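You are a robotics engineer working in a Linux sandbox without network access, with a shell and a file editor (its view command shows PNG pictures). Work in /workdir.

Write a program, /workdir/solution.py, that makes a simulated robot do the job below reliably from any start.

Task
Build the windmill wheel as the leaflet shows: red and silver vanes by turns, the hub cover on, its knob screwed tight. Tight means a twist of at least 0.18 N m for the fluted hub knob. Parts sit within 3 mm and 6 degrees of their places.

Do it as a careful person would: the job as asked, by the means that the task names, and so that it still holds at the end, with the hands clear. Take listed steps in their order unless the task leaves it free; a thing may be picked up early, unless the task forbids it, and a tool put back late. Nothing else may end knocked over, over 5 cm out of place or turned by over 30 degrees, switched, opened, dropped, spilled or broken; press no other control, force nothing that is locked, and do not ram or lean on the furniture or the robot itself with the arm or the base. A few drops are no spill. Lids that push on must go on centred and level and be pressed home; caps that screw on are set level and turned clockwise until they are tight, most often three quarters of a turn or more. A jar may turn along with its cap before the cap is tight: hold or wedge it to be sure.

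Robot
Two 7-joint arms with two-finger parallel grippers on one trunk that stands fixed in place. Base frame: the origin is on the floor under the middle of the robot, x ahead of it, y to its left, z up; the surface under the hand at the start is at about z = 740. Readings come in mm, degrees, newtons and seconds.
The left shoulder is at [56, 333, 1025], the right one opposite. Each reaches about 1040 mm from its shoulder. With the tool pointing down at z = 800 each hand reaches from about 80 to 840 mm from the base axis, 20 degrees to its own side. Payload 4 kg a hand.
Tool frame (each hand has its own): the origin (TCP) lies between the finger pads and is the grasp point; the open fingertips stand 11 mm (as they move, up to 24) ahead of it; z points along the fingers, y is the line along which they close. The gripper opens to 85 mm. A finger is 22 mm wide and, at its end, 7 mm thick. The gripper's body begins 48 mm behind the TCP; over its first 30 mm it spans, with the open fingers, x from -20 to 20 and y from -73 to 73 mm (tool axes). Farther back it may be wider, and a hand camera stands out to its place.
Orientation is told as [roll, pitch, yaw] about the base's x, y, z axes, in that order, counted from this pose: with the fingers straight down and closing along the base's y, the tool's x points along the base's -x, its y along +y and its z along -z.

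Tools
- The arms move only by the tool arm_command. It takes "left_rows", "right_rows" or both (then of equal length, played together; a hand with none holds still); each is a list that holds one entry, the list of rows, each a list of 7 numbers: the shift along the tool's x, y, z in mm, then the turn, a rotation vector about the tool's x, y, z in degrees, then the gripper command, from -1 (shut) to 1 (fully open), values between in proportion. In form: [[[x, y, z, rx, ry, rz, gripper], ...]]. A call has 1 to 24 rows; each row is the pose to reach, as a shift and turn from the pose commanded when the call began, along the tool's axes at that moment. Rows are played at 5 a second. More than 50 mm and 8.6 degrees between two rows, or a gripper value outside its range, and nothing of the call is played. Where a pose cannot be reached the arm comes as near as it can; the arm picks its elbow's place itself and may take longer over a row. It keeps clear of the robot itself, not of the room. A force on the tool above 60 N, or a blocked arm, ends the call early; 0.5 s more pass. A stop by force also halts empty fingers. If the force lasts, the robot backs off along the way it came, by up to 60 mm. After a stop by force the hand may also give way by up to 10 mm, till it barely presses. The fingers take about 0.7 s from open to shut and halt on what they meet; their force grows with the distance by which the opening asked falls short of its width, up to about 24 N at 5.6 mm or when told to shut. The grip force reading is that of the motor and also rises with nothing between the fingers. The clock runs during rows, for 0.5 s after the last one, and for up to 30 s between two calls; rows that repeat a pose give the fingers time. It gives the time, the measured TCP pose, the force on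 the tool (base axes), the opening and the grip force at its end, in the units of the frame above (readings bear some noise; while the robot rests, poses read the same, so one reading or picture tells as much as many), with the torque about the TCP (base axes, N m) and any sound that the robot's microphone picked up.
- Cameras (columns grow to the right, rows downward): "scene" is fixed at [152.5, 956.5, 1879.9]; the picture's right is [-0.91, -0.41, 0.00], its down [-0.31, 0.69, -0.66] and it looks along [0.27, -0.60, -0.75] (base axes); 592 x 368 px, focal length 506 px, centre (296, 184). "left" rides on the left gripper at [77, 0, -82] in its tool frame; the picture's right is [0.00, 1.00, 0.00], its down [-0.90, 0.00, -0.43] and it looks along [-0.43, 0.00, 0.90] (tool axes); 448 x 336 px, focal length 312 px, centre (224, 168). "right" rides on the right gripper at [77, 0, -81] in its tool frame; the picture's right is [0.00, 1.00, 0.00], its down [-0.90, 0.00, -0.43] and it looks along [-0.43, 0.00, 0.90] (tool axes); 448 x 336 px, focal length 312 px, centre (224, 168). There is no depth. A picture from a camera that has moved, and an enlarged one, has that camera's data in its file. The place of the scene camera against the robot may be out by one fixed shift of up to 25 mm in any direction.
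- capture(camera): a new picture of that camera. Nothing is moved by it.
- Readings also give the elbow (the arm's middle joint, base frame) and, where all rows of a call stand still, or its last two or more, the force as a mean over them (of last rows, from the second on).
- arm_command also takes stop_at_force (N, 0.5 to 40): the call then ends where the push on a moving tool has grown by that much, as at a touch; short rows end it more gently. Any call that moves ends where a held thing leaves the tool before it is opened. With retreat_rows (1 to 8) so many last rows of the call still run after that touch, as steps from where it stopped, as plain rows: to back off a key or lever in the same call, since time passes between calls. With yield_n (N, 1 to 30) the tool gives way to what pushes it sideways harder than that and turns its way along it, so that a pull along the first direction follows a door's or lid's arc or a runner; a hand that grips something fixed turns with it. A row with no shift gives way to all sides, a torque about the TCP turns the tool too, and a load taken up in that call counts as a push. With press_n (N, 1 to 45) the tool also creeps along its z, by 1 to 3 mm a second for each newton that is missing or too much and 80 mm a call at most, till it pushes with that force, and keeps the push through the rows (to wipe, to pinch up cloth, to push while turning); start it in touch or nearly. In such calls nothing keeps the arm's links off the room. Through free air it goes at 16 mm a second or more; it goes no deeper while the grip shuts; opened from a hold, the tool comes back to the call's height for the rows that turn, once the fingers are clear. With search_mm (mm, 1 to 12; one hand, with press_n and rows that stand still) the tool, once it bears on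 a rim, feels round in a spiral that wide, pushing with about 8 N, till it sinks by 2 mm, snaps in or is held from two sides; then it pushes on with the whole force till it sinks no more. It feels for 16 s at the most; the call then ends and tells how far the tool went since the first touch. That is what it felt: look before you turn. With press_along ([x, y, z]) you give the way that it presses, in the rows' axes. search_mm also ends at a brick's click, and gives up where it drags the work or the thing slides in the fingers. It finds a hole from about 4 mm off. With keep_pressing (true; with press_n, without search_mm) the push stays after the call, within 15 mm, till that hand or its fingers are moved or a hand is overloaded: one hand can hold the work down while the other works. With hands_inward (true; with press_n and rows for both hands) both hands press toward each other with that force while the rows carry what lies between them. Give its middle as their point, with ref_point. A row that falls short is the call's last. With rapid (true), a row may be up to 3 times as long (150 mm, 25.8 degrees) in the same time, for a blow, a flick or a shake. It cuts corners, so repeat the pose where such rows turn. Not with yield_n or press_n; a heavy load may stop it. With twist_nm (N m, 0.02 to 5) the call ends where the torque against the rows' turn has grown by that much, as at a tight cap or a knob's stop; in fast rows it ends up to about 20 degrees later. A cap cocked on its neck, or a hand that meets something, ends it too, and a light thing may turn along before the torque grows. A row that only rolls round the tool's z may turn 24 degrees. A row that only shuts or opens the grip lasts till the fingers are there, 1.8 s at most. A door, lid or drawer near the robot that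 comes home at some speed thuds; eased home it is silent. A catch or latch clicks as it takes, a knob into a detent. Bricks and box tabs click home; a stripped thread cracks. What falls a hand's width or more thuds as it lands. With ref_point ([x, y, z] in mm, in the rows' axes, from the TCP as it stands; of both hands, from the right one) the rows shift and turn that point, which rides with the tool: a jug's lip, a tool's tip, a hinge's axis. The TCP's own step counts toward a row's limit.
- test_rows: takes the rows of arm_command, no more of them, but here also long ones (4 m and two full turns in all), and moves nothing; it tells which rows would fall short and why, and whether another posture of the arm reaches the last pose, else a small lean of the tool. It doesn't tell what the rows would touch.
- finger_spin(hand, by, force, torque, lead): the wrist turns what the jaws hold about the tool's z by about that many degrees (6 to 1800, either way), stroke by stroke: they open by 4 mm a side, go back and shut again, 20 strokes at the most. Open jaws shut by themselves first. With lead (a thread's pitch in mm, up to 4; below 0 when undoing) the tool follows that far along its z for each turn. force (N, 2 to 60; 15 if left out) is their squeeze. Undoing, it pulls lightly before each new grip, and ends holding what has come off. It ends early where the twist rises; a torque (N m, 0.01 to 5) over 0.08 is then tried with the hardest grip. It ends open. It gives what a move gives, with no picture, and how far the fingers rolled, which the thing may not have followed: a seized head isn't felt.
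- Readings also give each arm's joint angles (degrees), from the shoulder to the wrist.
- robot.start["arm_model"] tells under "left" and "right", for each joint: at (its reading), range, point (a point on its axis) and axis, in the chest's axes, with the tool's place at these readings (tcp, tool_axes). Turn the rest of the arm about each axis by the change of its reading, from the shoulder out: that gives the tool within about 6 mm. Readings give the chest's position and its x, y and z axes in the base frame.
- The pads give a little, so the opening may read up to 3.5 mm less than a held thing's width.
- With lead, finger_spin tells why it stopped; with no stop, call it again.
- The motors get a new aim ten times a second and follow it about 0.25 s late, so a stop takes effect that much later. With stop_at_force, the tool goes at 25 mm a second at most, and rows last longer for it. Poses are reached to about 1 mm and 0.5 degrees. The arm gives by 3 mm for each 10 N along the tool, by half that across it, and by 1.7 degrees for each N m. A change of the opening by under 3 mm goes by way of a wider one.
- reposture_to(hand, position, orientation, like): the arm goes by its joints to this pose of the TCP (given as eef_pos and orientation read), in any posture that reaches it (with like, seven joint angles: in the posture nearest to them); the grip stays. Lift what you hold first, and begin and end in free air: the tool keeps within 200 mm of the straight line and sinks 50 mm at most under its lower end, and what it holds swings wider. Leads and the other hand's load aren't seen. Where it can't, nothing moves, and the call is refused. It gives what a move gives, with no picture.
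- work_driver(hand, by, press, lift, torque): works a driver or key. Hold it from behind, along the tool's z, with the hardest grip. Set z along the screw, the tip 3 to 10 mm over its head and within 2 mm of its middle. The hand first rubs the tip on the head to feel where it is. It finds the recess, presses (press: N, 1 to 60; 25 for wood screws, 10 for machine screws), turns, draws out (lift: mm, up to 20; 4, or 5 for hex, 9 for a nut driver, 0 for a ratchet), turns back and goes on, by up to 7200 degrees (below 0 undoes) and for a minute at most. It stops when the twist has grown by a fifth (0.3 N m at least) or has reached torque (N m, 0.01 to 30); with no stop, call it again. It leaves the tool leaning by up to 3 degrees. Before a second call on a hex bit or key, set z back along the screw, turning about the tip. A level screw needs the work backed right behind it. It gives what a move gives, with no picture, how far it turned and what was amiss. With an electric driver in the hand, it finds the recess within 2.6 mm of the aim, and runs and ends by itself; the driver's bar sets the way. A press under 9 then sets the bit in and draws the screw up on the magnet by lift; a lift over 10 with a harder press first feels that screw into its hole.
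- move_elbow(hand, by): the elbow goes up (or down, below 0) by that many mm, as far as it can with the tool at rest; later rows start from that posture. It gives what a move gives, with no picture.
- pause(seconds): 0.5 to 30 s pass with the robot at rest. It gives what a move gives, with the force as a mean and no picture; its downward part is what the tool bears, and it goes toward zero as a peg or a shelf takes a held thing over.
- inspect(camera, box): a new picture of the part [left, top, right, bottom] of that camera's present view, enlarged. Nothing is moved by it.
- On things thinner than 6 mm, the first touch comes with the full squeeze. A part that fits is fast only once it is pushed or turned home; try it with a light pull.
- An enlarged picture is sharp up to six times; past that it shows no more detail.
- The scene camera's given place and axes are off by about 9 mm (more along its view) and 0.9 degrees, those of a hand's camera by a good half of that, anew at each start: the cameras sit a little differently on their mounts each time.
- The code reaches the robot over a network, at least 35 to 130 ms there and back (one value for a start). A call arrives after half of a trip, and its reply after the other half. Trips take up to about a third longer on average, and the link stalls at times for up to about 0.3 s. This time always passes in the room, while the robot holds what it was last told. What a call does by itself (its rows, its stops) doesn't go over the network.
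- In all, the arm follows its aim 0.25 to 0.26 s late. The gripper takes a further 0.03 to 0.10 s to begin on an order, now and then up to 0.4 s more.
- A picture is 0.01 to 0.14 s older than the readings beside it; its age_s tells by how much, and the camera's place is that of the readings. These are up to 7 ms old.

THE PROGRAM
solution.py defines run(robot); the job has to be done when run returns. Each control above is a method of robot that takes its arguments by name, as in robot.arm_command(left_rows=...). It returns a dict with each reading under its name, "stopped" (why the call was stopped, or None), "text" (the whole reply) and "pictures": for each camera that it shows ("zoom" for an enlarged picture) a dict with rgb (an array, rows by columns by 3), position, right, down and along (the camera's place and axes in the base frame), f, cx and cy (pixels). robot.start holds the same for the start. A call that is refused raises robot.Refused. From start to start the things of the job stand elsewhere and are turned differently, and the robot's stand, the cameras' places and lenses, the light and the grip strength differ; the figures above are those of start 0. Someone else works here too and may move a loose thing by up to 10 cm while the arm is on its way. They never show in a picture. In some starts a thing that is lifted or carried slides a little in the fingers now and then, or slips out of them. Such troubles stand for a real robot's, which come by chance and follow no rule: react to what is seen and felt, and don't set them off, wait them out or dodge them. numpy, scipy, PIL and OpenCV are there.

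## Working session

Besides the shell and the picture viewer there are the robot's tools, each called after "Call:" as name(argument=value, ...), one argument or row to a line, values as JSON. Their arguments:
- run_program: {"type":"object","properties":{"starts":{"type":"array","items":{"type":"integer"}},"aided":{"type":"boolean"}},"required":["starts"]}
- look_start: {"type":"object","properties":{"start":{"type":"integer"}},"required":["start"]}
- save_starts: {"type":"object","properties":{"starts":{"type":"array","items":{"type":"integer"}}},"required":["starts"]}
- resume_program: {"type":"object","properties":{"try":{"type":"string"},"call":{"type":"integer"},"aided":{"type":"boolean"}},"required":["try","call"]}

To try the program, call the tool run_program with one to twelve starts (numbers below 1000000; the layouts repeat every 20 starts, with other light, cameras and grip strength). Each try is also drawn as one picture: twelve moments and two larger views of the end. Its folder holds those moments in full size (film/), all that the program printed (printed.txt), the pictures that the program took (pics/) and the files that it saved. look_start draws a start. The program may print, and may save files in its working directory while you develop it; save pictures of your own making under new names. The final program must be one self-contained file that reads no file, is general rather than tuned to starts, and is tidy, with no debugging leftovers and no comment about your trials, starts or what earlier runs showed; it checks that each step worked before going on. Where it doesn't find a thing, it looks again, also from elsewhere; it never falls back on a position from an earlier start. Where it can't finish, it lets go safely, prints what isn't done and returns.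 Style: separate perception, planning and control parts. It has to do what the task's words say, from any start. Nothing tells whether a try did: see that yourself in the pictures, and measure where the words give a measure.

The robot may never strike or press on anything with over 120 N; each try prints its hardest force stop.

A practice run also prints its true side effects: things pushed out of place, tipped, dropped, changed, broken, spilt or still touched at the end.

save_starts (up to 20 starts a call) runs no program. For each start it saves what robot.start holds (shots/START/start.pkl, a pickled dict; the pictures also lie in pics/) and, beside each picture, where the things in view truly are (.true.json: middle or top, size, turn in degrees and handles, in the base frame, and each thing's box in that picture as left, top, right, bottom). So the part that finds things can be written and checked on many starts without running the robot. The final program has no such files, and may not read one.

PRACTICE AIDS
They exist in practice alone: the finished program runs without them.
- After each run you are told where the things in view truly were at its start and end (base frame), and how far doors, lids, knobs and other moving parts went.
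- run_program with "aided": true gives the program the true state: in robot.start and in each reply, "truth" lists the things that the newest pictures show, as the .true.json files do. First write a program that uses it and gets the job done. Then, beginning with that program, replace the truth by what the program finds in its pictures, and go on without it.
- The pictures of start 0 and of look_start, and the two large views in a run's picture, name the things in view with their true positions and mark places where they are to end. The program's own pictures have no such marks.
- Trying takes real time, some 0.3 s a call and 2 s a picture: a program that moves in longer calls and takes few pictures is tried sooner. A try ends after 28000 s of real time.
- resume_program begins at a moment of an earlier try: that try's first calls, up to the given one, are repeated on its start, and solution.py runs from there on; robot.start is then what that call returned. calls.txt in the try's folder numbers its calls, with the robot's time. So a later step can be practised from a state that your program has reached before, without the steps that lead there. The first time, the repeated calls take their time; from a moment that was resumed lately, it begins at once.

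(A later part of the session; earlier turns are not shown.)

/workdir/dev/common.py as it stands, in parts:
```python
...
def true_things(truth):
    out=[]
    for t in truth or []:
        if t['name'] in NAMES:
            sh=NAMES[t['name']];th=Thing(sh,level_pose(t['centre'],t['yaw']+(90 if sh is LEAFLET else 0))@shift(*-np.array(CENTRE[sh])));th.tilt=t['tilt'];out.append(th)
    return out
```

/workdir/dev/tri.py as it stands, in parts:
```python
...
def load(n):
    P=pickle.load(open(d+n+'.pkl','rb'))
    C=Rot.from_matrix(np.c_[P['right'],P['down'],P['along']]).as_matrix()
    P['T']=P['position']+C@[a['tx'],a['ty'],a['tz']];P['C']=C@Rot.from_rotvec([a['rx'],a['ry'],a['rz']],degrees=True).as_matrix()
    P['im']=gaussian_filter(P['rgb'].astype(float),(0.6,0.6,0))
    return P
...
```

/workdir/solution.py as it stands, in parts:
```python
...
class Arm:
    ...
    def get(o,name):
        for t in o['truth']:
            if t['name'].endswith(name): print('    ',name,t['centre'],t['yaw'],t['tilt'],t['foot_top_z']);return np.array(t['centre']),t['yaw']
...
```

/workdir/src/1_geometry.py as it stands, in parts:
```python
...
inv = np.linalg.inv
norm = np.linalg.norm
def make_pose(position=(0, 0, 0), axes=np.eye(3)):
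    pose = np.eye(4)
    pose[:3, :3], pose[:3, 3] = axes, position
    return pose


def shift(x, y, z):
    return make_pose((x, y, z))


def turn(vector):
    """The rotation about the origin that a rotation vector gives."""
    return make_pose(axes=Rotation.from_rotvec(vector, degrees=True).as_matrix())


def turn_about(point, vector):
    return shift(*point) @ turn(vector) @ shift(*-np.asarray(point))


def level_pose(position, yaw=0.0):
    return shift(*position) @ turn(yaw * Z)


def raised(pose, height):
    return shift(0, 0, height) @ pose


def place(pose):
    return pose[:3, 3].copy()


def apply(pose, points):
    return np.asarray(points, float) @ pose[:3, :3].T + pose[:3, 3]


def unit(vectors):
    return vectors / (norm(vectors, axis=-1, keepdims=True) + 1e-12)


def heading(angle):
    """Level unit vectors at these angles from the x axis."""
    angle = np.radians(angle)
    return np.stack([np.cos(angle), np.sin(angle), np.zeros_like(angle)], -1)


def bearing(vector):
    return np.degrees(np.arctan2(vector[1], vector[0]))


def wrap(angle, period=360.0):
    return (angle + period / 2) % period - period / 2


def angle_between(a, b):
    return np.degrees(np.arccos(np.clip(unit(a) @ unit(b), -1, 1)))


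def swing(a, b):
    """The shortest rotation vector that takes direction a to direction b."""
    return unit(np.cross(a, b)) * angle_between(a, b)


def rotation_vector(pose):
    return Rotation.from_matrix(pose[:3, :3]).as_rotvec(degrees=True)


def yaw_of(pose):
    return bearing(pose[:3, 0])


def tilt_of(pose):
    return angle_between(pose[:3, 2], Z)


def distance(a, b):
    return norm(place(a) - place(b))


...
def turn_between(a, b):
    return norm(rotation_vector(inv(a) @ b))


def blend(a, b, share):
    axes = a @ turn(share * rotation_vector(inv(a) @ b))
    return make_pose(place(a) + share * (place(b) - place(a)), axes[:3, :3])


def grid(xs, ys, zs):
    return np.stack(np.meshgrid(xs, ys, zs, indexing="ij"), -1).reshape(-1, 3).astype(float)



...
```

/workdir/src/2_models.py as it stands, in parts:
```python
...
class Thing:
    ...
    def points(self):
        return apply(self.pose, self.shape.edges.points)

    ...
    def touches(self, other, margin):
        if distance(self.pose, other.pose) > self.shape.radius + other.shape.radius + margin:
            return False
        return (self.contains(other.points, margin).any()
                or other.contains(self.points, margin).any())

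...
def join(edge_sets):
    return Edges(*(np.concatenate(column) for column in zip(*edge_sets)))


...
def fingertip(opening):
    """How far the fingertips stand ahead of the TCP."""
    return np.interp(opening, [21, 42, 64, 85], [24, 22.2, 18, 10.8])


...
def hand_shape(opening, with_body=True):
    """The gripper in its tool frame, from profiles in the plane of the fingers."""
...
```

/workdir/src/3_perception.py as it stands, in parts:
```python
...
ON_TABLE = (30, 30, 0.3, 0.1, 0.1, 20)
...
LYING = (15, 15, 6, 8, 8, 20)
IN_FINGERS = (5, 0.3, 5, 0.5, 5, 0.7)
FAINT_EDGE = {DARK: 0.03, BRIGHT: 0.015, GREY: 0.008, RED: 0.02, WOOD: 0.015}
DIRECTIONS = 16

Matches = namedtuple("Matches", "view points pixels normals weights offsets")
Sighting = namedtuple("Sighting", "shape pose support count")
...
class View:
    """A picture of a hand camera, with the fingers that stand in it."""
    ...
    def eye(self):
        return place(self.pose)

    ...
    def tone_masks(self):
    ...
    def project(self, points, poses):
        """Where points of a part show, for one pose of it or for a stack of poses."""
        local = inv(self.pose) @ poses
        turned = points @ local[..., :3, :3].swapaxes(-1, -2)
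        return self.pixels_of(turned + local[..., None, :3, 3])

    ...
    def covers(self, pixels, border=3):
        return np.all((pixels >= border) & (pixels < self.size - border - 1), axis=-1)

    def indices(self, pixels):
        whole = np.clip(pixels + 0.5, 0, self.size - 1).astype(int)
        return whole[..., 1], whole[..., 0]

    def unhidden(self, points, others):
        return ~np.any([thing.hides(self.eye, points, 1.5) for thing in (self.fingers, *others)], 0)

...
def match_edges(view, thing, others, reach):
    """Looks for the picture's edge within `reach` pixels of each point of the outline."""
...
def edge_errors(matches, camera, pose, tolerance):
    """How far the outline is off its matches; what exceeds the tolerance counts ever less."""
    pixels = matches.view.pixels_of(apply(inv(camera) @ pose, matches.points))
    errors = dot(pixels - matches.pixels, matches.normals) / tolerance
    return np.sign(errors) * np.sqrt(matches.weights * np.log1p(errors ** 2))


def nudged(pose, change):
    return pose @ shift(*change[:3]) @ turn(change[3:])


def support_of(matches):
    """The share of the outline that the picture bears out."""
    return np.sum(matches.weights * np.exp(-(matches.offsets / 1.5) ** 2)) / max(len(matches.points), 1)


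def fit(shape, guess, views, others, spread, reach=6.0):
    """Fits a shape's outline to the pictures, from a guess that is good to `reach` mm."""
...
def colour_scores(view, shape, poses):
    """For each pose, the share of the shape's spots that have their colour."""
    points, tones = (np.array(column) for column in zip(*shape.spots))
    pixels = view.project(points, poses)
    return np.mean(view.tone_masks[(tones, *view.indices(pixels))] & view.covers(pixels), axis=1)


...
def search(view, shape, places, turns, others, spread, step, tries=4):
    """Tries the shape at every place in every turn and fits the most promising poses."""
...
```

View /workdir/v/a.png

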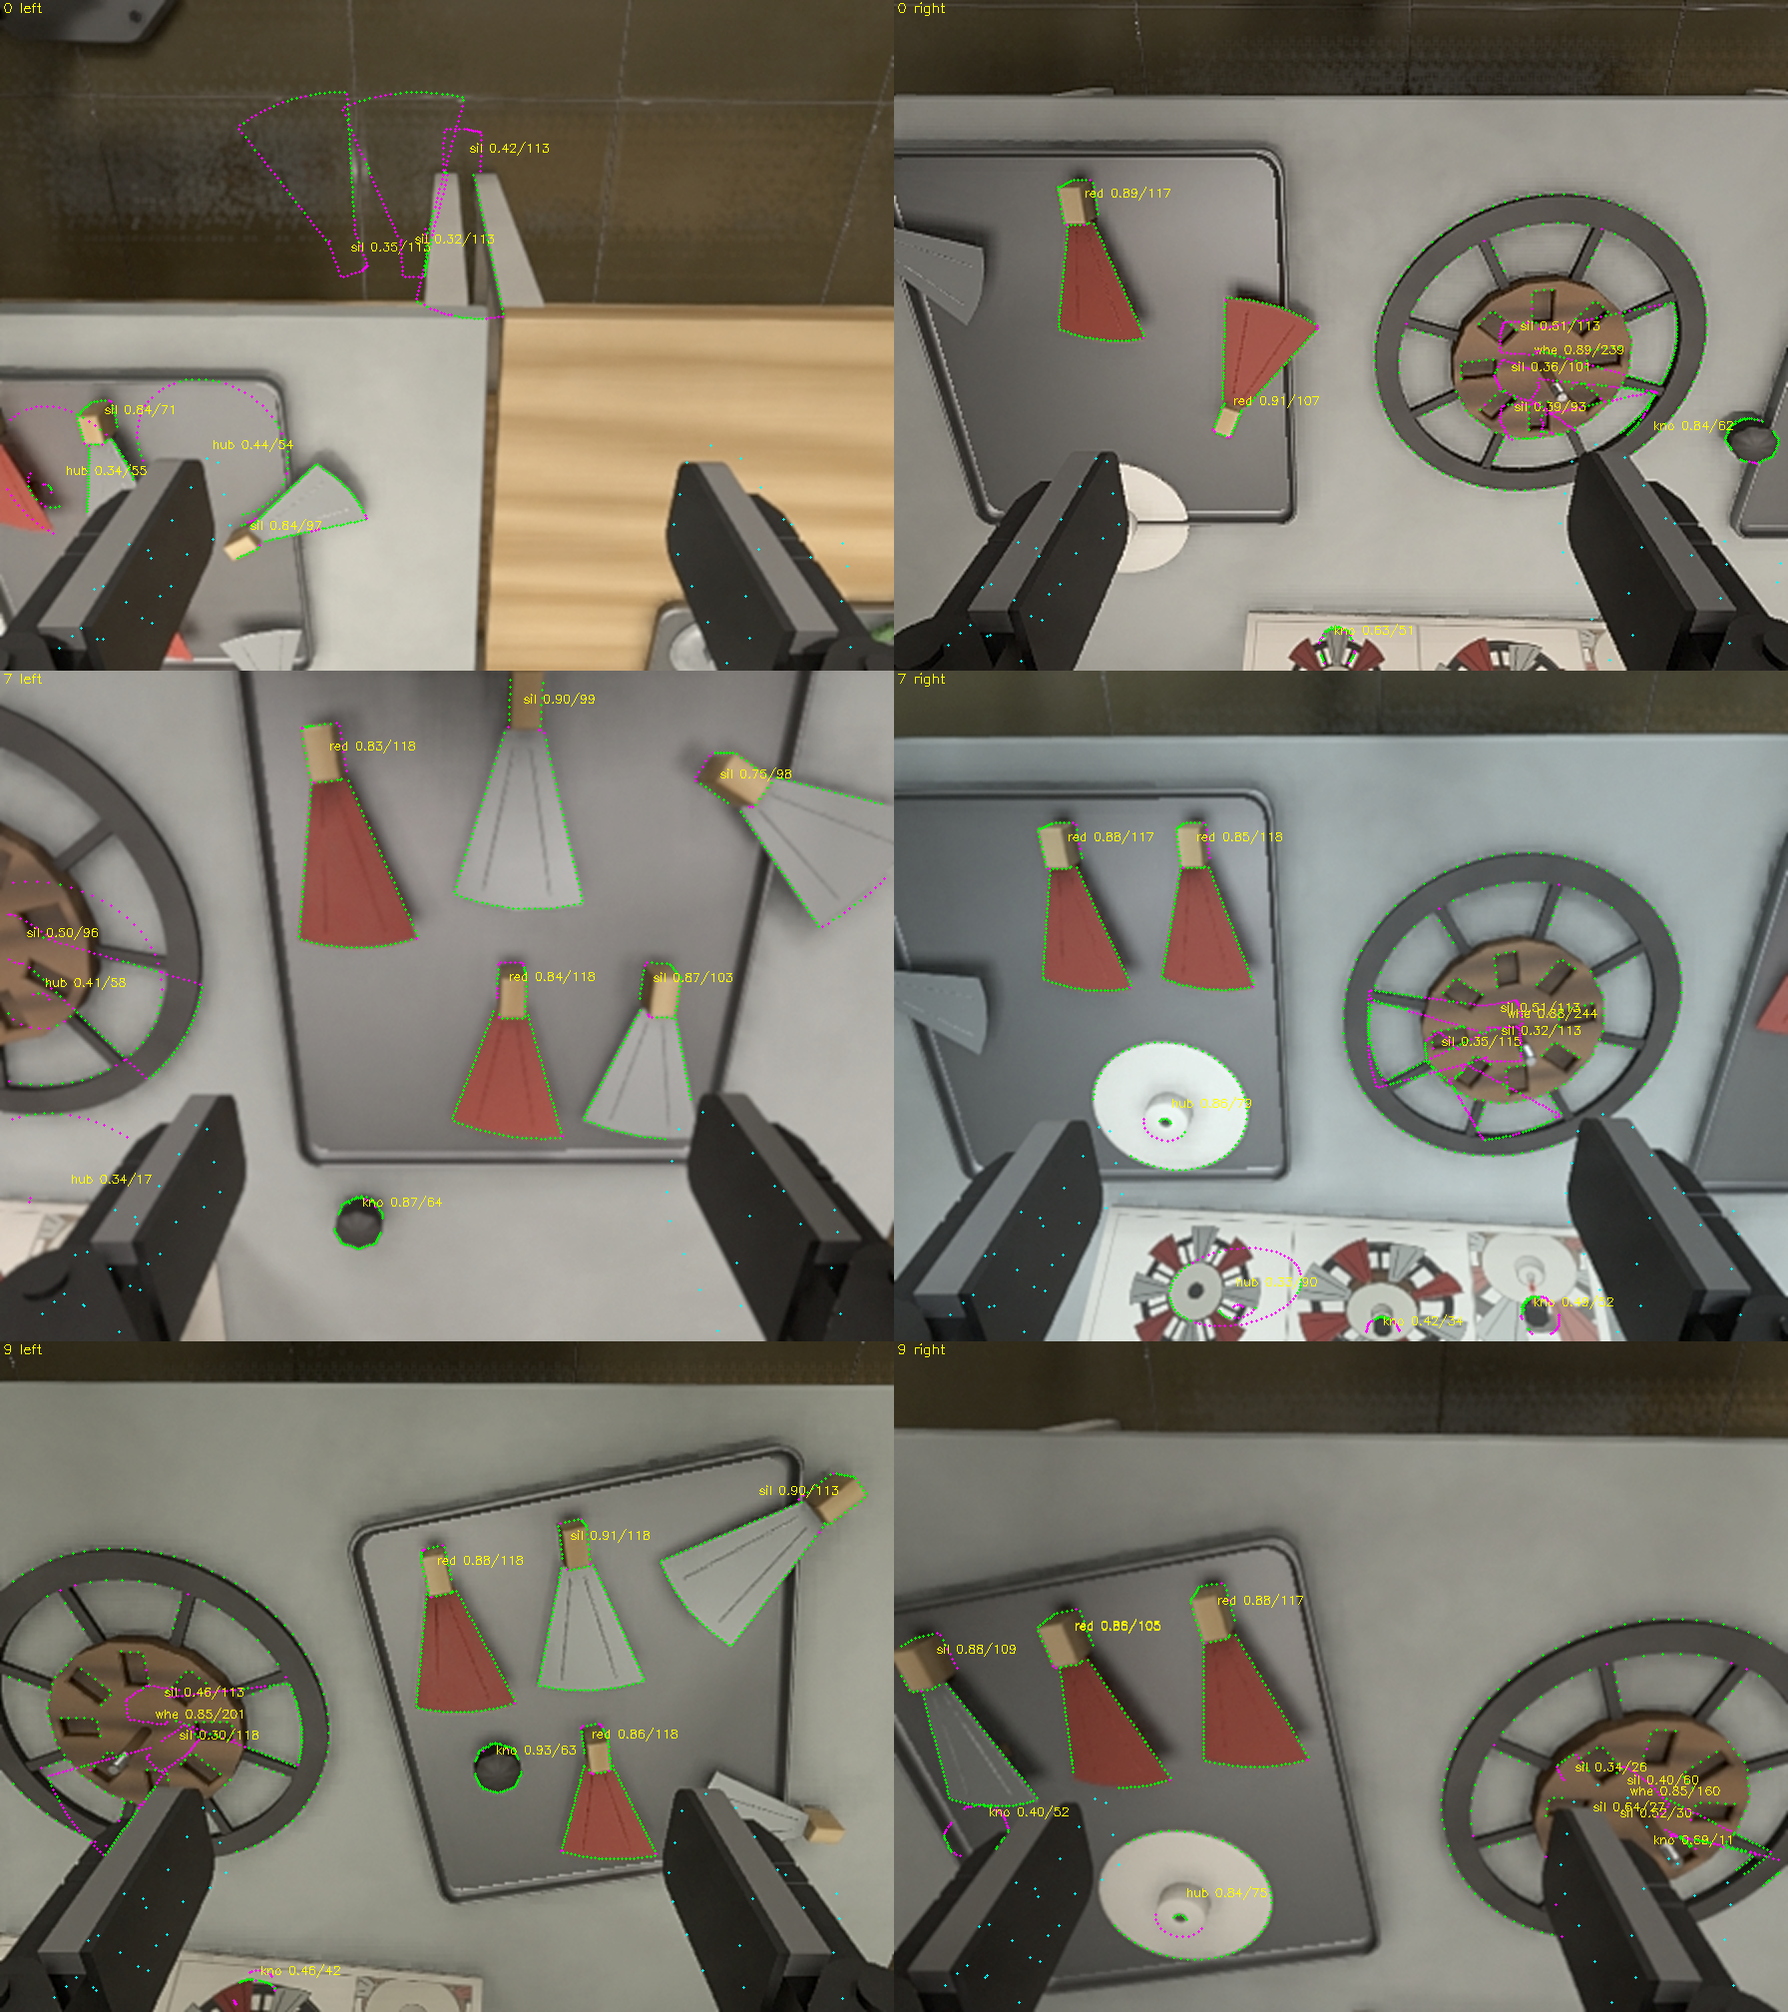

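```bash
cd /workdir && cat >> src/3_perception.py <<'EOF'

def convincing(sighting, support=0.68):
    return sighting.support >= support and sighting.count >= 35


def places_in(view, shape, step, heights):
    """The places over the table at which the shape would show in the picture."""
    places = grid(np.arange(*TABLE_DEPTH, step), np.arange(*TABLE_WIDTH, step), heights)
    pixels = view.project(places + 20 * Z, np.eye(4))
    shown = view.covers(pixels, -150 if shape.radius > 110 else 0)
    if shape in VANES or shape is KNOB:
        shown &= view.tone_masks[shape.spots[0][1]][view.indices(pixels)]
    return places[shown]


def find_wheel(view, others, spread):
    for rough in search(view, WHEEL, places_in(view, WHEEL, 8, [TABLE]), [np.eye(4)], others, spread, 8, 2):
        turns = [rough.pose @ turn(yaw * Z) for yaw in range(-21, 24, 3)]
        for sighting in search(view, WHEEL, np.zeros((1, 3)), turns, others, spread, 3, 1):
            if convincing(sighting, 0.45) and sighting.count > 110:
                return sighting
    return None


def find_leaflet(view):
    places = places_in(view, LEAFLET, 10, [TABLE])
    turns = [turn(yaw * Z) for yaw in range(-24, 25, 4)]
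    sightings = search(view, LEAFLET, places[places[:, 0] > 550], turns, [], ON_TABLE, 10, 2)
    return next((sighting for sighting in sightings if convincing(sighting, 0.4)), None)


def calibrate(views, wheel_poses):
    """Finds how the camera sits on its mount from the wheel's pose in several pictures.

    Returns the correction, the wheel's pose and the worst picture's error in pixels.
    """
    first = level_pose((*wheel_poses[0][:2, 3], TABLE), yaw_of(wheel_poses[0]))
    found = [match_edges(view, Thing(WHEEL, turned_like(pose, first, WHEEL.period)), [], 2.0)
             for view, pose in zip(views, wheel_poses)]
    spread = np.array([8, 8, 8, 1, 1, 1, *ON_TABLE])

    def picture_errors(trial, tolerance):
        mount, wheel = nudged(np.eye(4), trial[:6]), nudged(first, trial[6:])
        return [edge_errors(m, m.view.reported @ mount, wheel, tolerance) for m in found]

    change = np.zeros(12)
    for tolerance in (20, 4, 1, 0.5):
        change = least_squares(lambda t: np.concatenate([t / spread, *picture_errors(t, tolerance)]),
                               change, method="lm").x
    worst = max(np.median(np.abs(errors)) for errors in picture_errors(change, 1.0))
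    return nudged(np.eye(4), change[:6]), nudged(first, change[6:]), worst


@dataclass(eq=False)
class Seat:
    """The place of one part in the wheel."""
    shape: Shape
    offset: np.ndarray
    entry: float  # how far above its seat the part first meets the wheel
    filled: bool = False


class Scene:
    """What is known of the things on the table."""

    def __init__(self):
        self.wheel = self.leaflet = None
        self.loose = []
        self.table_points = np.empty((0, 3))
        pocket = shift(POCKET_MIDDLE, 0, POCKET_FLOOR)
        self.seats = [Seat(VANES[k % 2], turn(45 * k * Z) @ pocket, HUB_TOP - POCKET_FLOOR)
                      for k in range(8)]
        self.seats += [Seat(COVER, shift(0, 0, COVER_SEAT), STUD_TOP - COVER_SEAT),
                       Seat(KNOB, shift(0, 0, THREAD_START), STUD_TOP - THREAD_START)]

    def pose_of(self, seat):
        return self.wheel.pose @ seat.offset

    def open_seats(self, shape):
        return [seat for seat in self.seats if seat.shape is shape and not seat.filled]

    def lying(self, shape):
        return [part for part in self.loose if part.shape is shape]

    def missing(self, shape):
        return len(self.open_seats(shape)) - len(self.lying(shape))

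    def mounted(self, wheel_pose, without=None):
        return [Thing(seat.shape, wheel_pose @ seat.offset) for seat in self.seats
                if seat.filled and seat is not without]

    def things(self, without=None):
        known = [self.wheel, self.leaflet, *self.loose]
        known += self.mounted(self.wheel.pose, without) if self.wheel else []
        return [thing for thing in known if thing and thing is not without]

    def track_wheel(self, view, carried=()):
        """Measures the wheel anew, wherever it now is in the picture."""
        def refit(guess):
            others = [*self.mounted(guess), *self.loose, *carried]
            return fit(WHEEL, guess, [view], others, ON_TABLE, 4)

        def vane_score(pose):
            return sum(colour_scores(view, part.shape, part.pose[None])[0]
                       * support_of(match_edges(view, part, carried, 4), 4)
                       for part in self.mounted(pose) if part.shape in VANES)

        sighting = refit(self.wheel.pose)
        if not convincing(sighting, 0.55):
            sighting = find_wheel(view, carried, ON_TABLE)
            if not sighting:
                return False
            nearest = turned_like(sighting.pose, self.wheel.pose, WHEEL.period)
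            sighting = refit(max((nearest @ turn(45 * k * Z) for k in range(8)), key=vane_score))
        if convincing(sighting, 0.55):
            self.wheel.pose = level_pose((*sighting.pose[:2, 3], TABLE), yaw_of(sighting.pose))
        return convincing(sighting, 0.55)

    def sight_parts(self, view, shape, others):
        """All the loose parts of this shape that the picture shows, the clearest first."""
        step = {COVER: 6, KNOB: 3}.get(shape, 4)
        places = places_in(view, shape, step, [TABLE + 4])
        places = places[view.unhidden(places + 20 * Z, others)]
        turns = [turn(yaw * Z) for yaw in (range(0, 360, 5) if shape in VANES else [0])]
        tries = 5 if shape in VANES else 3
        return [sighting for sighting in search(view, shape, places, turns, others, LYING, step, tries)
                if convincing(sighting)]

    def add_parts(self, view, shape):
        if self.missing(shape) <= 0:
            return
        for sighting in self.sight_parts(view, shape, self.things()):
            if self.missing(shape) > 0 and all(distance(sighting.pose, thing.pose) > 12
                                               for thing in self.things(self.wheel)):
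                self.loose.append(Thing(shape, sighting.pose))
                self.table_points = np.vstack([self.table_points, self.loose[-1].points])

    def track_part(self, views, part):
        """Measures a loose part anew; forgets it if it is no longer there."""
        sighting = fit(part.shape, part.pose, views, self.things(part), LYING)
        if convincing(sighting, 0.6):
            part.pose = sighting.pose
        else:
            self.loose.remove(part)
            self.add_parts(views[-1], part.shape)
        return part in self.loose

    def misfit(self, pose, seat):
        """How far a part is off a seat, in mm and in degrees."""
        target = self.pose_of(seat)
        return distance(pose, target), turn_between(pose, target) if seat.shape in VANES else tilt_of(pose)


def measure_load(view, tool, load):
    """Where a held part sits in the tool frame, or None if the picture does not tell."""
    sightings = [fit(load.shape, tool @ load.pose, [view], [], IN_FINGERS, reach) for reach in (2, 8)]
    best = max(sightings, key=lambda sighting: sighting.support)
    return inv(tool) @ best.pose if best.support > 0.5 and best.count > 15 else None

EOF
python - <<'EOF'
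p='/workdir/src/3_perception.py';s=open(p).read()
s=s.replace('''def support_of(matches):
    """The share of the outline that the picture bears out."""
    return np.sum(matches.weights * np.exp(-(matches.offsets / 1.5) ** 2)) / max(len(matches.points), 1)''','''def support_of(matches, slack=1.5):
    """The share of the outline that the picture bears out."""
    borne_out = matches.weights * np.exp(-(matches.offsets / slack) ** 2)
    return borne_out.sum() / max(len(borne_out), 1)''')
s=s.replace('''DIRECTIONS = 16
''','''DIRECTIONS = 16
TABLE_DEPTH, TABLE_WIDTH = (200, 1050), (-760, 760)  # the part of the room that is searched
''')
open(p,'w').write(s)
p='/workdir/src/1_geometry.py';s=open(p).read()
s=s.replace('''def blend(''','''def turned_like(pose, other, period):
    """The pose, turned about its own z by whole periods to come nearest to the other's yaw."""
    gap = yaw_of(other) - yaw_of(pose)
    return pose @ turn((gap - wrap(gap, period) if period else gap) * Z)


def blend(''')
open(p,'w').write(s)
EOF
cat > src/4_planning.py <<'EOF'

# =============================================================================
# Planning
# =============================================================================

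SIDES = {"left": 1, "right": -1}
SHOULDERS = {side: np.array([60, 330 * sign, 1025]) for side, sign in SIDES.items()}
UPPER_ARM, FOREARM, WRIST_TO_TCP = 420.8, 314.4, 309.5
CAMERA_PLACE, CAMERA_TILT = np.array([77, 0, -82]), 25.5
CLEAR_HEIGHT = TABLE + STUD_TOP + 10  # whatever travels stays above this

# How a part is gripped: its width there, the openings for taking it and for
# letting it go, and where the fingertips lie in the part's frame.
Grip = namedtuple("Grip", "width taking leaving tips")
GRIPS = {SILVER_VANE: Grip(14, 30, 20, (-1.5, 0, 12)), RED_VANE: Grip(14, 30, 20, (-1.5, 0, 12)),
         COVER: Grip(33, 52, 46, (0, 0, 7)), KNOB: Grip(31, 48, 46, (0, 0, 10))}

Choice = namedtuple("Choice", "cost tool part")
NO_CHOICE = Choice(np.inf, None, None)
# `grasp` is the tool in the part's frame; `goal` is the part's pose in its
# seat's frame or, without a seat, at its resting place on the table.
Transfer = namedtuple("Transfer", "side part grasp seat goal")
Screwing = namedtuple("Screwing", "turner grip stroke holder rest")


def other_side(side):
    return "left" if side == "right" else "right"


def tool_pose(position, facing, lean=(0, 0, 0)):
    """Fingers down with the camera toward `facing`, then leant by a rotation vector."""
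    return shift(*position) @ turn(lean) @ turn(facing * Z) @ turn(180 * X)


def lean_of(tool):
    return swing(-Z, tool[:3, 2])


def facing_of(tool):
    return yaw_of(turn(-lean_of(tool)) @ tool)


def twist_of(side, tool):
    """How far the camera is turned from facing away from the shoulder."""
    return wrap(facing_of(tool) - bearing(apply(tool, -WRIST_TO_TCP * Z) - SHOULDERS[side]))


def strain(side, tool):
    """How near a pose brings the arm to its limits, elbow up; infinite beyond them."""
    axis = tool[:3, 2]
    wrist = place(tool) - WRIST_TO_TCP * axis - SHOULDERS[side]
    span, out = norm(wrist), norm(wrist[:2])
    if not 280 < span < 724 or out < 130:
        return np.inf
    slope = (np.arctan2(wrist[2], out)
             - np.arccos((FOREARM ** 2 + span ** 2 - UPPER_ARM ** 2) / (2 * FOREARM * span)))
    outward = wrist * (1, 1, 0) / out
    forearm = np.cos(slope) * outward + np.sin(slope) * Z
    underside = np.sin(slope) * outward - np.cos(slope) * Z
    bend, roll = angle_between(forearm, axis), abs(bearing(forearm @ tool[:3, :3]))
    if axis @ underside < 0.15 or bend > 112 or roll > 168:
        return np.inf
    return max(span - 695, 0) / 20 + max(roll - 140, 0) / 40 + max(30 - bend, 0) / 20


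def rest_pose(side):
    return tool_pose((400, 520 * SIDES[side], 960), 0)


def overhead_pose(spot, height, facing):
    """The tool pose that has the camera look straight down on a spot."""
    tool = tool_pose((spot[0], spot[1], TABLE + height), facing) @ turn(CAMERA_TILT * Y)
    return tool @ shift(*-CAMERA_PLACE)


def lowest_point(things):
    return min(thing.points[:, 2].min() for thing in things)


def is_free(things, obstacles, margin=1.0):
    return not any(thing.touches(obstacle, max(margin, 12 * (obstacle.shape is LEAFLET)))
                   for thing in things for obstacle in obstacles)


def plan_look(scene, spot, height, sides=SIDES, facing=None):
    """The arm and the pose for a picture from above, or None."""
    options = []
    for side, angle in itertools.product(sides, range(-180, 180, 30)):
        tool = overhead_pose(spot, height, angle)
        wanted = -90 * SIDES[side] if facing is None else facing
        cost = strain(side, tool) + abs(wrap(angle - wanted)) / 180 - spot[1] * SIDES[side] / 500
        if cost < np.inf and is_free([Thing(hand_shape(85), tool)], scene.things()):
            options.append((cost, side, tool))
    return min(options, key=lambda option: option[0])[1:] if options else None


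def calibration_poses(side, wheel):
    """Poses that show the wheel from near and far, from three sides and off their own axis."""
    ahead = bearing(place(wheel) - SHOULDERS[side])
    for twist, height, offset in ((-80, 160, 35), (0, 190, -10), (90, 250, 40)):
        facing = ahead + twist * SIDES[side]
        upright = tool_pose(place(wheel) + height * Z + offset * heading(facing), facing)
        leant = (turn_about(place(wheel), lean * heading(ahead - 90)) @ upright for lean in range(0, 36, 3))
        yield from itertools.islice((tool for tool in leant if strain(side, tool) < 0.5), 1)


def pitched_grasp(tips, facing, pitch, width):
    """The tool, pitched about its closing line, with the fingertips' low corner level with `tips`."""
    tool = tool_pose(np.add(tips, 11 * abs(np.sin(np.radians(pitch))) * Z), facing)
    return tool @ turn(pitch * Y) @ shift(0, 0, -fingertip(width))


@lru_cache(maxsize=None)
def holds(shape):
    """The ways to hold a part: the tool in the part's frame, and how awkward that is."""
    grip = GRIPS[shape]
    facings, pitches = ((0, 180), (0, 10, -10, 20, -20, 28, -28)) if shape in VANES else ((0,), (0, 12, 24, 36, -12))
    return [(pitched_grasp(grip.tips, facing, pitch, grip.width), (pitch / 20) ** 2 + facing / 60)
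            for facing in facings for pitch in pitches]


def equivalents(shape, pose):
    return [pose @ turn(yaw * Z) for yaw in np.arange(0, 360, shape.period or 22.5)]


def best_choice(side, choices, opening, obstacles):
    """The cheapest choice that the arm reaches from above and that leaves the hand room."""
    rated = [choice._replace(cost=choice.cost + max(strain(side, choice.tool), strain(side, raised(choice.tool, 70))))
             for choice in choices]
    for choice in sorted(rated, key=lambda choice: choice.cost):
        if choice.cost < np.inf and is_free([Thing(hand_shape(opening), choice.tool)], obstacles):
            return choice
    return NO_CHOICE


def taking_pose(shape, tool):
    """The pose, raised as far as needed to keep the fingertips off a tray's rim."""
    if shape is COVER:
        return tool
    fingers = Thing(hand_shape(GRIPS[shape].taking, False), tool)
    return raised(tool, np.clip(TRAY_RIM + 1.5 - lowest_point([fingers]), 0, 4.5))


def taking_choice(scene, side, part, hold):
    """Where the reach asks for it, the pads may meet a vane askew; it rights itself in them."""
    tips = GRIPS[part.shape].tips
    skews = (0, 6, -6, 12, -12, 20, -20) if part.shape in VANES else (0,)
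    choices = [Choice((skew / 7) ** 2, pose @ turn_about(tips, skew * X) @ hold, pose)
               for pose in equivalents(part.shape, part.pose) for skew in skews]
    if part.shape not in VANES:
        choices = [c._replace(cost=abs(twist_of(side, c.tool)) / 500) for c in choices]
    return best_choice(side, choices, GRIPS[part.shape].taking, scene.things(part))


def leaving_choice(scene, side, part, hold, goal):
    choices = [Choice(abs(twist_of(side, pose @ hold)) / 500, pose @ hold, pose)
               for pose in equivalents(part.shape, goal)]
    return best_choice(side, choices, GRIPS[part.shape].leaving, scene.things(part))


def plan_transfer(scene, shape):
    """Shares out the loose parts of one shape among their seats and picks the easiest pair.

    Returns its transfer, which has no side if no one arm can do it.
    """
    parts, seats = scene.lying(shape), scene.open_seats(shape)
    ways = [(side, hold, cost) for side in SIDES for hold, cost in holds(shape)]
    takes = [[taking_choice(scene, side, part, hold) for side, hold, _ in ways] for part in parts]
    nearest = min(parts, key=lambda part: distance(part.pose, scene.wheel.pose))
    leaves = [[leaving_choice(scene, side, nearest, hold, scene.pose_of(seat)) for side, hold, _ in ways]
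              for seat in seats]
    take_costs, leave_costs = (np.array([[choice.cost for choice in row] for row in table])
                               for table in (takes, leaves))
    costs = take_costs[:, None] + leave_costs + [cost for _, _, cost in ways]
    cheapest = np.minimum(costs.min(2), 40)
    pairs = zip(*linear_sum_assignment(cheapest))
    i, j = min(pairs, key=lambda pair: (not lies_on_wheel(scene, parts[pair[0]]), cheapest[pair]))
    k = costs[i, j].argmin()
    if costs[i, j, k] == np.inf:
        return Transfer(None, parts[i], None, seats[j], None)
    return Transfer(ways[k][0], parts[i], inv(parts[i].pose) @ takes[i][k].tool, seats[j],
                    inv(scene.pose_of(seats[j])) @ leaves[j][k].part)


def lies_on_wheel(scene, part):
    return norm(part.points[:, :2] - scene.wheel.pose[:2, 3], axis=1).min() < 150


def plan_relay(scene, part, seat, is_bare):
    """A transfer to a bare place on the table from which one arm can bring the part home."""
    shape = part.shape
    ways = [(side, hold, cost) for side in SIDES for hold, cost in holds(shape)]
    takes = [(cost + choice.cost, side, hold, choice) for side, hold, cost in ways
             if (choice := taking_choice(scene, side, part, hold)).cost < np.inf]
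    finishes = [(cost + choice.cost, side, hold) for side, hold, cost in ways
                if (choice := leaving_choice(scene, side, part, hold, scene.pose_of(seat))).cost < np.inf]
    takes, finishes = (sorted(options, key=lambda option: option[0])[:4] for options in (takes, finishes))
    if not takes or not finishes:
        return None
    yaws = range(0, 360, 30) if shape in VANES else range(-60, 61, 30)
    plans = []
    for spot, yaw in itertools.product(grid(np.arange(300, 850, 25), np.arange(-550, 551, 25), [TABLE]), yaws):
        goal = level_pose(spot, yaw)
        if is_bare(Thing(shape, goal)):
            def total(option):
                return option[0] + strain(option[1], raised(goal @ option[2], 70))
            take, finish = min(takes, key=total), min(finishes, key=total)
            plans.append((total(take) + total(finish) + distance(goal, part.pose) / 500, take, goal))
    for cost, (_, side, hold, choice), goal in sorted(plans, key=lambda plan: plan[0]):
        placed = [Thing(shape, goal), Thing(hand_shape(GRIPS[shape].taking), goal @ hold)]
        if (cost < np.inf and not lies_on_wheel(scene, placed[0])
                and is_free(placed, scene.things(part), 15)):
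            return Transfer(side, part, inv(part.pose) @ choice.tool, None, goal)
    return None


def plan_screwing(scene, knob_yaw):
    """One hand turns the knob by its flutes while the other rests on the ring between two vanes."""
    wheel = scene.wheel.pose
    tips = place(wheel) + (KNOB_SEAT + 10) * Z
    leaflet = [scene.leaflet] if scene.leaflet else []
    rests = [wheel @ turn(gap * Z) @ pitched_grasp((RING_MIDDLE - 8, 0, RING_TOP), 180, lean, 0)
             for gap in np.arange(22.5, 360, 45) for lean in (40, 34)]
    plans = []
    for turner in SIDES:
        holder = other_side(turner)
        away = unit(SHOULDERS[holder] - SHOULDERS[turner])
        rest = best_choice(holder, [Choice(tool[:3, 2] @ away, tool, None) for tool in rests], 0, leaflet)
        if rest.cost == np.inf:
            continue
        for pitch, stroke, flute in itertools.product((0, 12, 24, 36), (135, 90, 45), range(0, 360, 45)):
            grip = pitched_grasp(tips, knob_yaw + flute, pitch, GRIPS[KNOB].width)
            sweep = [turn_about(tips, -angle * Z) @ grip for angle in np.arange(0, stroke + 1, 22.5)]
            cost = (rest.cost + pitch / 8 + 270 / stroke + abs(twist_of(turner, sweep[len(sweep) // 2])) / 90
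                    + max(strain(turner, raised(tool, 50)) for tool in sweep))
            plans.append((cost, sweep, Screwing(turner, inv(wheel) @ grip, stroke, holder, inv(wheel) @ rest.tool)))
    for cost, sweep, plan in sorted(plans, key=lambda entry: entry[0]):
        hands = [Thing(hand_shape(GRIPS[KNOB].leaving), tool) for tool in sweep]
        if cost < np.inf and is_free(hands, [Thing(hand_shape(0), wheel @ plan.rest), *leaflet], 8):
            return plan
    return None


def in_rows(path, step=40.0, turn_step=7.5):
    """Poses along a path, given as a function from 0 to 1, that are close enough to be rows."""
    marks = [path(share) for share in np.linspace(0, 1, 9)]
    rate = max(max(distance(a, b) / step, turn_between(a, b) / turn_step) for a, b in zip(marks, marks[1:]))
    count = max(int(np.ceil(8 * rate)), 1)
    return [path((k + 1) / count) for k in range(count)]


def plan_route(side, start, goal, wrist_roll, bodies, obstacles):
    """Rows through free air that keep the wrist within its range, or None.

    `bodies` are the hand and its load in the tool frame. Where the straight way
    is blocked, the route bows up and toward the robot.
    """
    first_twist = wrist_roll + wrap(twist_of(side, start) - wrist_roll)
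    ends = np.array([[*place(tool), *lean_of(tool), twist]
                     for tool, twist in ((start, first_twist), (goal, twist_of(side, goal)))])

    def path(share, bow):
        state = ends[0] + share * (ends[1] - ends[0])
        position = state[:3] + bow * np.sin(np.pi * share)
        return tool_pose(position, state[6] - twist_of(side, tool_pose(position, 0, state[3:6])), state[3:6])

    def placed(tool):
        return [Thing(body.shape, tool @ body.pose) for body in bodies]

    obstacles = [thing for thing in obstacles if is_free(placed(start) + placed(goal), [thing], 5)]
    for bow in (0 * Z, 15 * Z, 40 * Z, 20 * Z - 60 * X, 40 * Z - 120 * X, 100 * Z - 180 * X):
        rows = in_rows(lambda share: path(share, bow))
        if all(is_free(placed(tool), obstacles, 4) for tool in rows):
            return rows
    return None

EOF
cat > src/5_control.py <<'EOF'

# =============================================================================
# Control
# =============================================================================

ROWS_PER_CALL = 23


class Setback(Exception):
    """A step did not work; it may be tried again."""


class Link:
    """The robot and its latest readings."""

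    def __init__(self, robot):
        self.robot = robot
        self.readings = dict(robot.start)

    def call(self, control, **arguments):
        try:
            reply = getattr(self.robot, control)(**arguments)
        except self.robot.Refused as refusal:
            raise Setback(f"{control} was refused: {refusal}") from refusal
        self.readings.update(reply)
        return reply


class Arm:
    """One arm with its gripper and its camera."""

    def __init__(self, link, side):
        self.link, self.side = link, side
        self.aim = self.pose  # the commanded pose, from which rows count
        self.opening = 85.0
        self.mount = np.eye(4)  # from the camera's reported pose to its true one
        self.load = None  # the held part, in the tool frame

    def reading(self, name):
        return np.asarray(self.link.readings[f"{self.side}_{name}"], float)

    @property
    def pose(self):
        axes = Rotation.from_euler("xyz", self.reading("orientation"), degrees=True).as_matrix()
        return make_pose(self.reading("eef_pos"), axes @ np.diag([-1, 1, -1]))

    @property
    def width(self):
        return float(self.reading("gripper_width"))

    def carried(self):
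        return [Thing(self.load.shape, self.pose @ self.load.pose)] if self.load else []

    def bodies(self):
        hand = Thing(hand_shape(round(max(self.width, self.opening))), np.eye(4))
        return [hand, self.load] if self.load else [hand]

    def look(self):
        picture = self.link.call("capture", camera=self.side)["pictures"][self.side]
        return View(picture, self.mount, Thing(hand_shape(round(self.width), False), self.pose))

    def play(self, poses, **options):
        """Plays poses as rows. Returns whether the arm was stopped on the way."""
        gripper = float(np.clip(self.opening / 42.5 - 1, -1, 1))
        for first in range(0, len(poses), ROWS_PER_CALL):
            batch = poses[first:first + ROWS_PER_CALL]
            rows = [[*place(step).tolist(), *rotation_vector(step).tolist(), gripper]
                    for step in inv(self.aim) @ batch]
            reply = self.link.call("arm_command", **{f"{self.side}_rows": [rows]}, **options)
            astray = distance(batch[-1], self.pose) > 2.5 or turn_between(batch[-1], self.pose) > 1.5
            self.aim = blend(batch[-1], self.pose, 1 if reply["stopped"] or astray else 0.4)
            self.check_load()
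            if "out of reach" in reply["text"] and astray:
                raise Setback(f"the {self.side} hand fell short of its aim")
            if reply["stopped"]:
                return True
        return False

    def check_load(self):
        if self.load and self.width < GRIPS[self.load.shape].width - 5:
            name, self.load = self.load.shape.name, None
            raise Setback(f"the {name} has left the {self.side} hand")

    def follow(self, poses):
        """Goes through free air and comes to rest."""
        if self.play([*poses, poses[-1]]):
            raise Setback(f"the {self.side} arm was stopped: {self.link.readings['stopped']}")

    def line_to(self, goal, step):
        start = self.aim
        return in_rows(lambda share: blend(start, goal, share), step)

    def move(self, goal, step=20):
        self.follow(self.line_to(goal, step))

    def travel(self, goal, obstacles):
        wrist_roll = -SIDES[self.side] * self.reading("joint angles")[6]
        rows = plan_route(self.side, self.aim, goal, wrist_roll, self.bodies(), obstacles)
        if not rows:
            raise Setback(f"the {self.side} hand finds no free way")
        self.follow(rows)

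    def feel_toward(self, goal, force, step=4):
        """Goes slowly until something pushes back. Returns whether something did."""
        return self.play([*self.line_to(goal, step), goal], stop_at_force=force)

    def press(self, poses, force, **options):
        """Plays rows while pushing straight down."""
        down = (self.aim[:3, :3].T @ -Z).tolist()
        stopped = self.play(poses, press_n=force, press_along=down, **options)
        self.aim = raised(self.pose, -2 - 0.3 * force)  # the arm gives under the push
        return stopped

    def set_opening(self, opening):
        self.opening = opening
        self.play([self.aim])

    def let_go(self):
        opening, self.load = GRIPS[self.load.shape].leaving, None
        self.set_opening(opening)

    def clear_pose(self, tool, height=CLEAR_HEIGHT):
        """The pose, raised until the hand and its load are above a height."""
        placed = [Thing(body.shape, tool @ body.pose) for body in self.bodies()]
        return raised(tool, max(height - lowest_point(placed), 0))

    def rise(self, height=CLEAR_HEIGHT):
        goal = self.clear_pose(self.aim, height)
        if distance(goal, self.aim) > 3:
            self.move(goal, 12)

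    def twist_about(self, point):
        """The mean torque with which a vertical axis resists a clockwise turn."""
        torques = []
        for _ in range(4):
            self.link.call("pause", seconds=0.5)
            lever = (place(self.pose) - point) / 1000
            torques.append(self.reading("torque") + np.cross(lever, self.reading("contact_force")))
        return np.mean(torques, axis=0)[2]

EOF
cat > dev/t2.py <<'EOF'
exec(open('/workdir/dev/common.py').read())
def true_scene(s):
    th={}
    for c in ['scene','left','right']:
        for t in json.load(open(f'/workdir/shots/{s}/pics/000_{c}.true.json'))['things']: th[(t['name'],tuple(t['centre']))]=t
    sc=Scene()
    for t in true_things(th.values()):
        if t.shape is WHEEL: t.pose=level_pose((*t.pose[:2,3],740),wrap(yaw_of(t.pose),45));sc.wheel=t
        elif t.shape is LEAFLET: sc.leaflet=t
        else: sc.loose.append(t)
    return sc
if __name__=='__main__':
  for s in range(20):
    sc=true_scene(s);o=[];t0=time.time()
    o.append('cal%d%d'%tuple(len(list(calibration_poses(a,sc.wheel.pose))) for a in SIDES))
    o.append('onw%d'%sum(lies_on_wheel(sc,p) for p in sc.loose))
    for shape in (*VANES,COVER,KNOB):
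        while sc.open_seats(shape):
            t=plan_transfer(sc,shape)
            if t.side: o.append(f"{t.side[0]}{'F' if abs(facing_of(t.grasp))>90 and shape in VANES else ''}{lean_of(t.grasp)[:2].round().astype(int) if norm(lean_of(t.grasp))>1 else ''}")
            else: o.append('RELAY')
            t.seat.filled=True;sc.loose.remove(t.part)
        o.append('|')
    p=plan_screwing(sc,10)
    o.append(f'{p.turner} {p.stroke} lean {norm(lean_of(p.grip)):.0f} tw {twist_of(p.turner,sc.wheel.pose@p.grip):.0f} rest {bearing(place(p.rest))+yaw_of(sc.wheel.pose):.0f} {norm(lean_of(p.rest)):.0f} {strain(p.holder,sc.wheel.pose@p.rest):.1f}' if p else 'NOSCREW')
    print(s,' '.join(o),round(time.time()-t0,1))
EOF
python dev/t2.py
```

```text
0 cal33 onw0 l l r l[ 6 20] | l r l r | r | l | right 135 lean 12 tw 73 rest 73 40 0.0 2.3
1 cal33 onw0 l l l[ 0 10] r[-6  0] | l l l r | r | l | right 135 lean 12 tw 66 rest 69 40 0.0 2.4
2 cal33 onw0 l l r l | r l l r | r | l | right 135 lean 12 tw 72 rest 71 40 0.0 2.4
3 cal33 onw0 r l[ 0 10] l[ 0 10] l[  0 -20] | r r[  0 -10] r l[  0 -20] | r | l[12  0] | right 135 lean 12 tw 85 rest 74 40 0.5 1.7
4 cal33 onw0 l l l r | l r r l | r | l | right 135 lean 12 tw 69 rest 97 40 0.0 2.3
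5 cal33 onw0 r l l l[  0 -10] | r l l r | r | l | right 135 lean 0 tw -19 rest 82 40 0.0 2.2
6 cal33 onw0 l l r l | l l r l[ 0 10] | r | l | right 135 lean 12 tw 74 rest 69 40 0.0 2.5
7 cal33 onw0 l l r l | l r l r | r | l[-12   0] | right 135 lean 12 tw 71 rest 78 40 0.0 2.4
8 cal33 onw0 l l r[ 0 10] l | l l r[ 0 10] r | r | l | right 135 lean 12 tw 74 rest 68 40 0.0 2.7
9 cal33 onw0 r l l[ 0 10] l[  0 -10] | r r[  0 -10] r l[ 0 10] | r | l[8 8] | right 45 lean 0 tw -61 rest 110 34 0.0 2.0
10 cal33 onw0 r r l l | l r l r[ 0 10] | r | l | right 135 lean 12 tw 76 rest 67 40 0.0 2.7
11 cal33 onw0 r[-6 10] r[  6 -20] l[ 0 20] l[-6 10] | r r[  0 -10] r l[  0 -20] | r[  0 -12] | l[  0 -36] | right 135 lean 0 tw -11 rest 112 40 0.0 1.6
12 cal33 onw0 r[ 0 10] l[ 0 10] r[ -6 -20] l[  0 -28] | r[ 0 10] r r[  0 -10] l[  0 -20] | r[  0 -12] | l[24  0] | right 135 lean 0 tw -11 rest 110 40 0.0 1.7
13 cal33 onw0 r l[ 0 10] l[ 0 10] l[ -6 -20] | r r l l[ 0 10] | r[  0 -12] | l[ 17 -17] | right 135 lean 0 tw -11 rest 104 40 0.0 1.9
14 cal33 onw0 l l r l[ 0 10] | l r r r | r | l | right 135 lean 0 tw -21 rest 84 40 0.0 2.6
15 cal33 onw0 r l l[ 0 10] l | l l r l | r | l | right 135 lean 12 tw 66 rest 69 40 0.0 2.5
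16 cal33 onw0 l l r l | l r l r | r | l[-12   0] | right 135 lean 12 tw 70 rest 74 40 0.0 2.8
17 cal33 onw0 r l l l | r l r l | r | l | right 135 lean 12 tw 77 rest 66 40 0.0 2.5
18 cal33 onw0 l l l r | l l l r | r | l | right 135 lean 12 tw 61 rest 60 40 0.0 2.5
19 cal33 onw0 l l l r | l l r l[ 0 10] | r | l | left 135 lean 12 tw 89 rest -70 40 0.0 2.4
```

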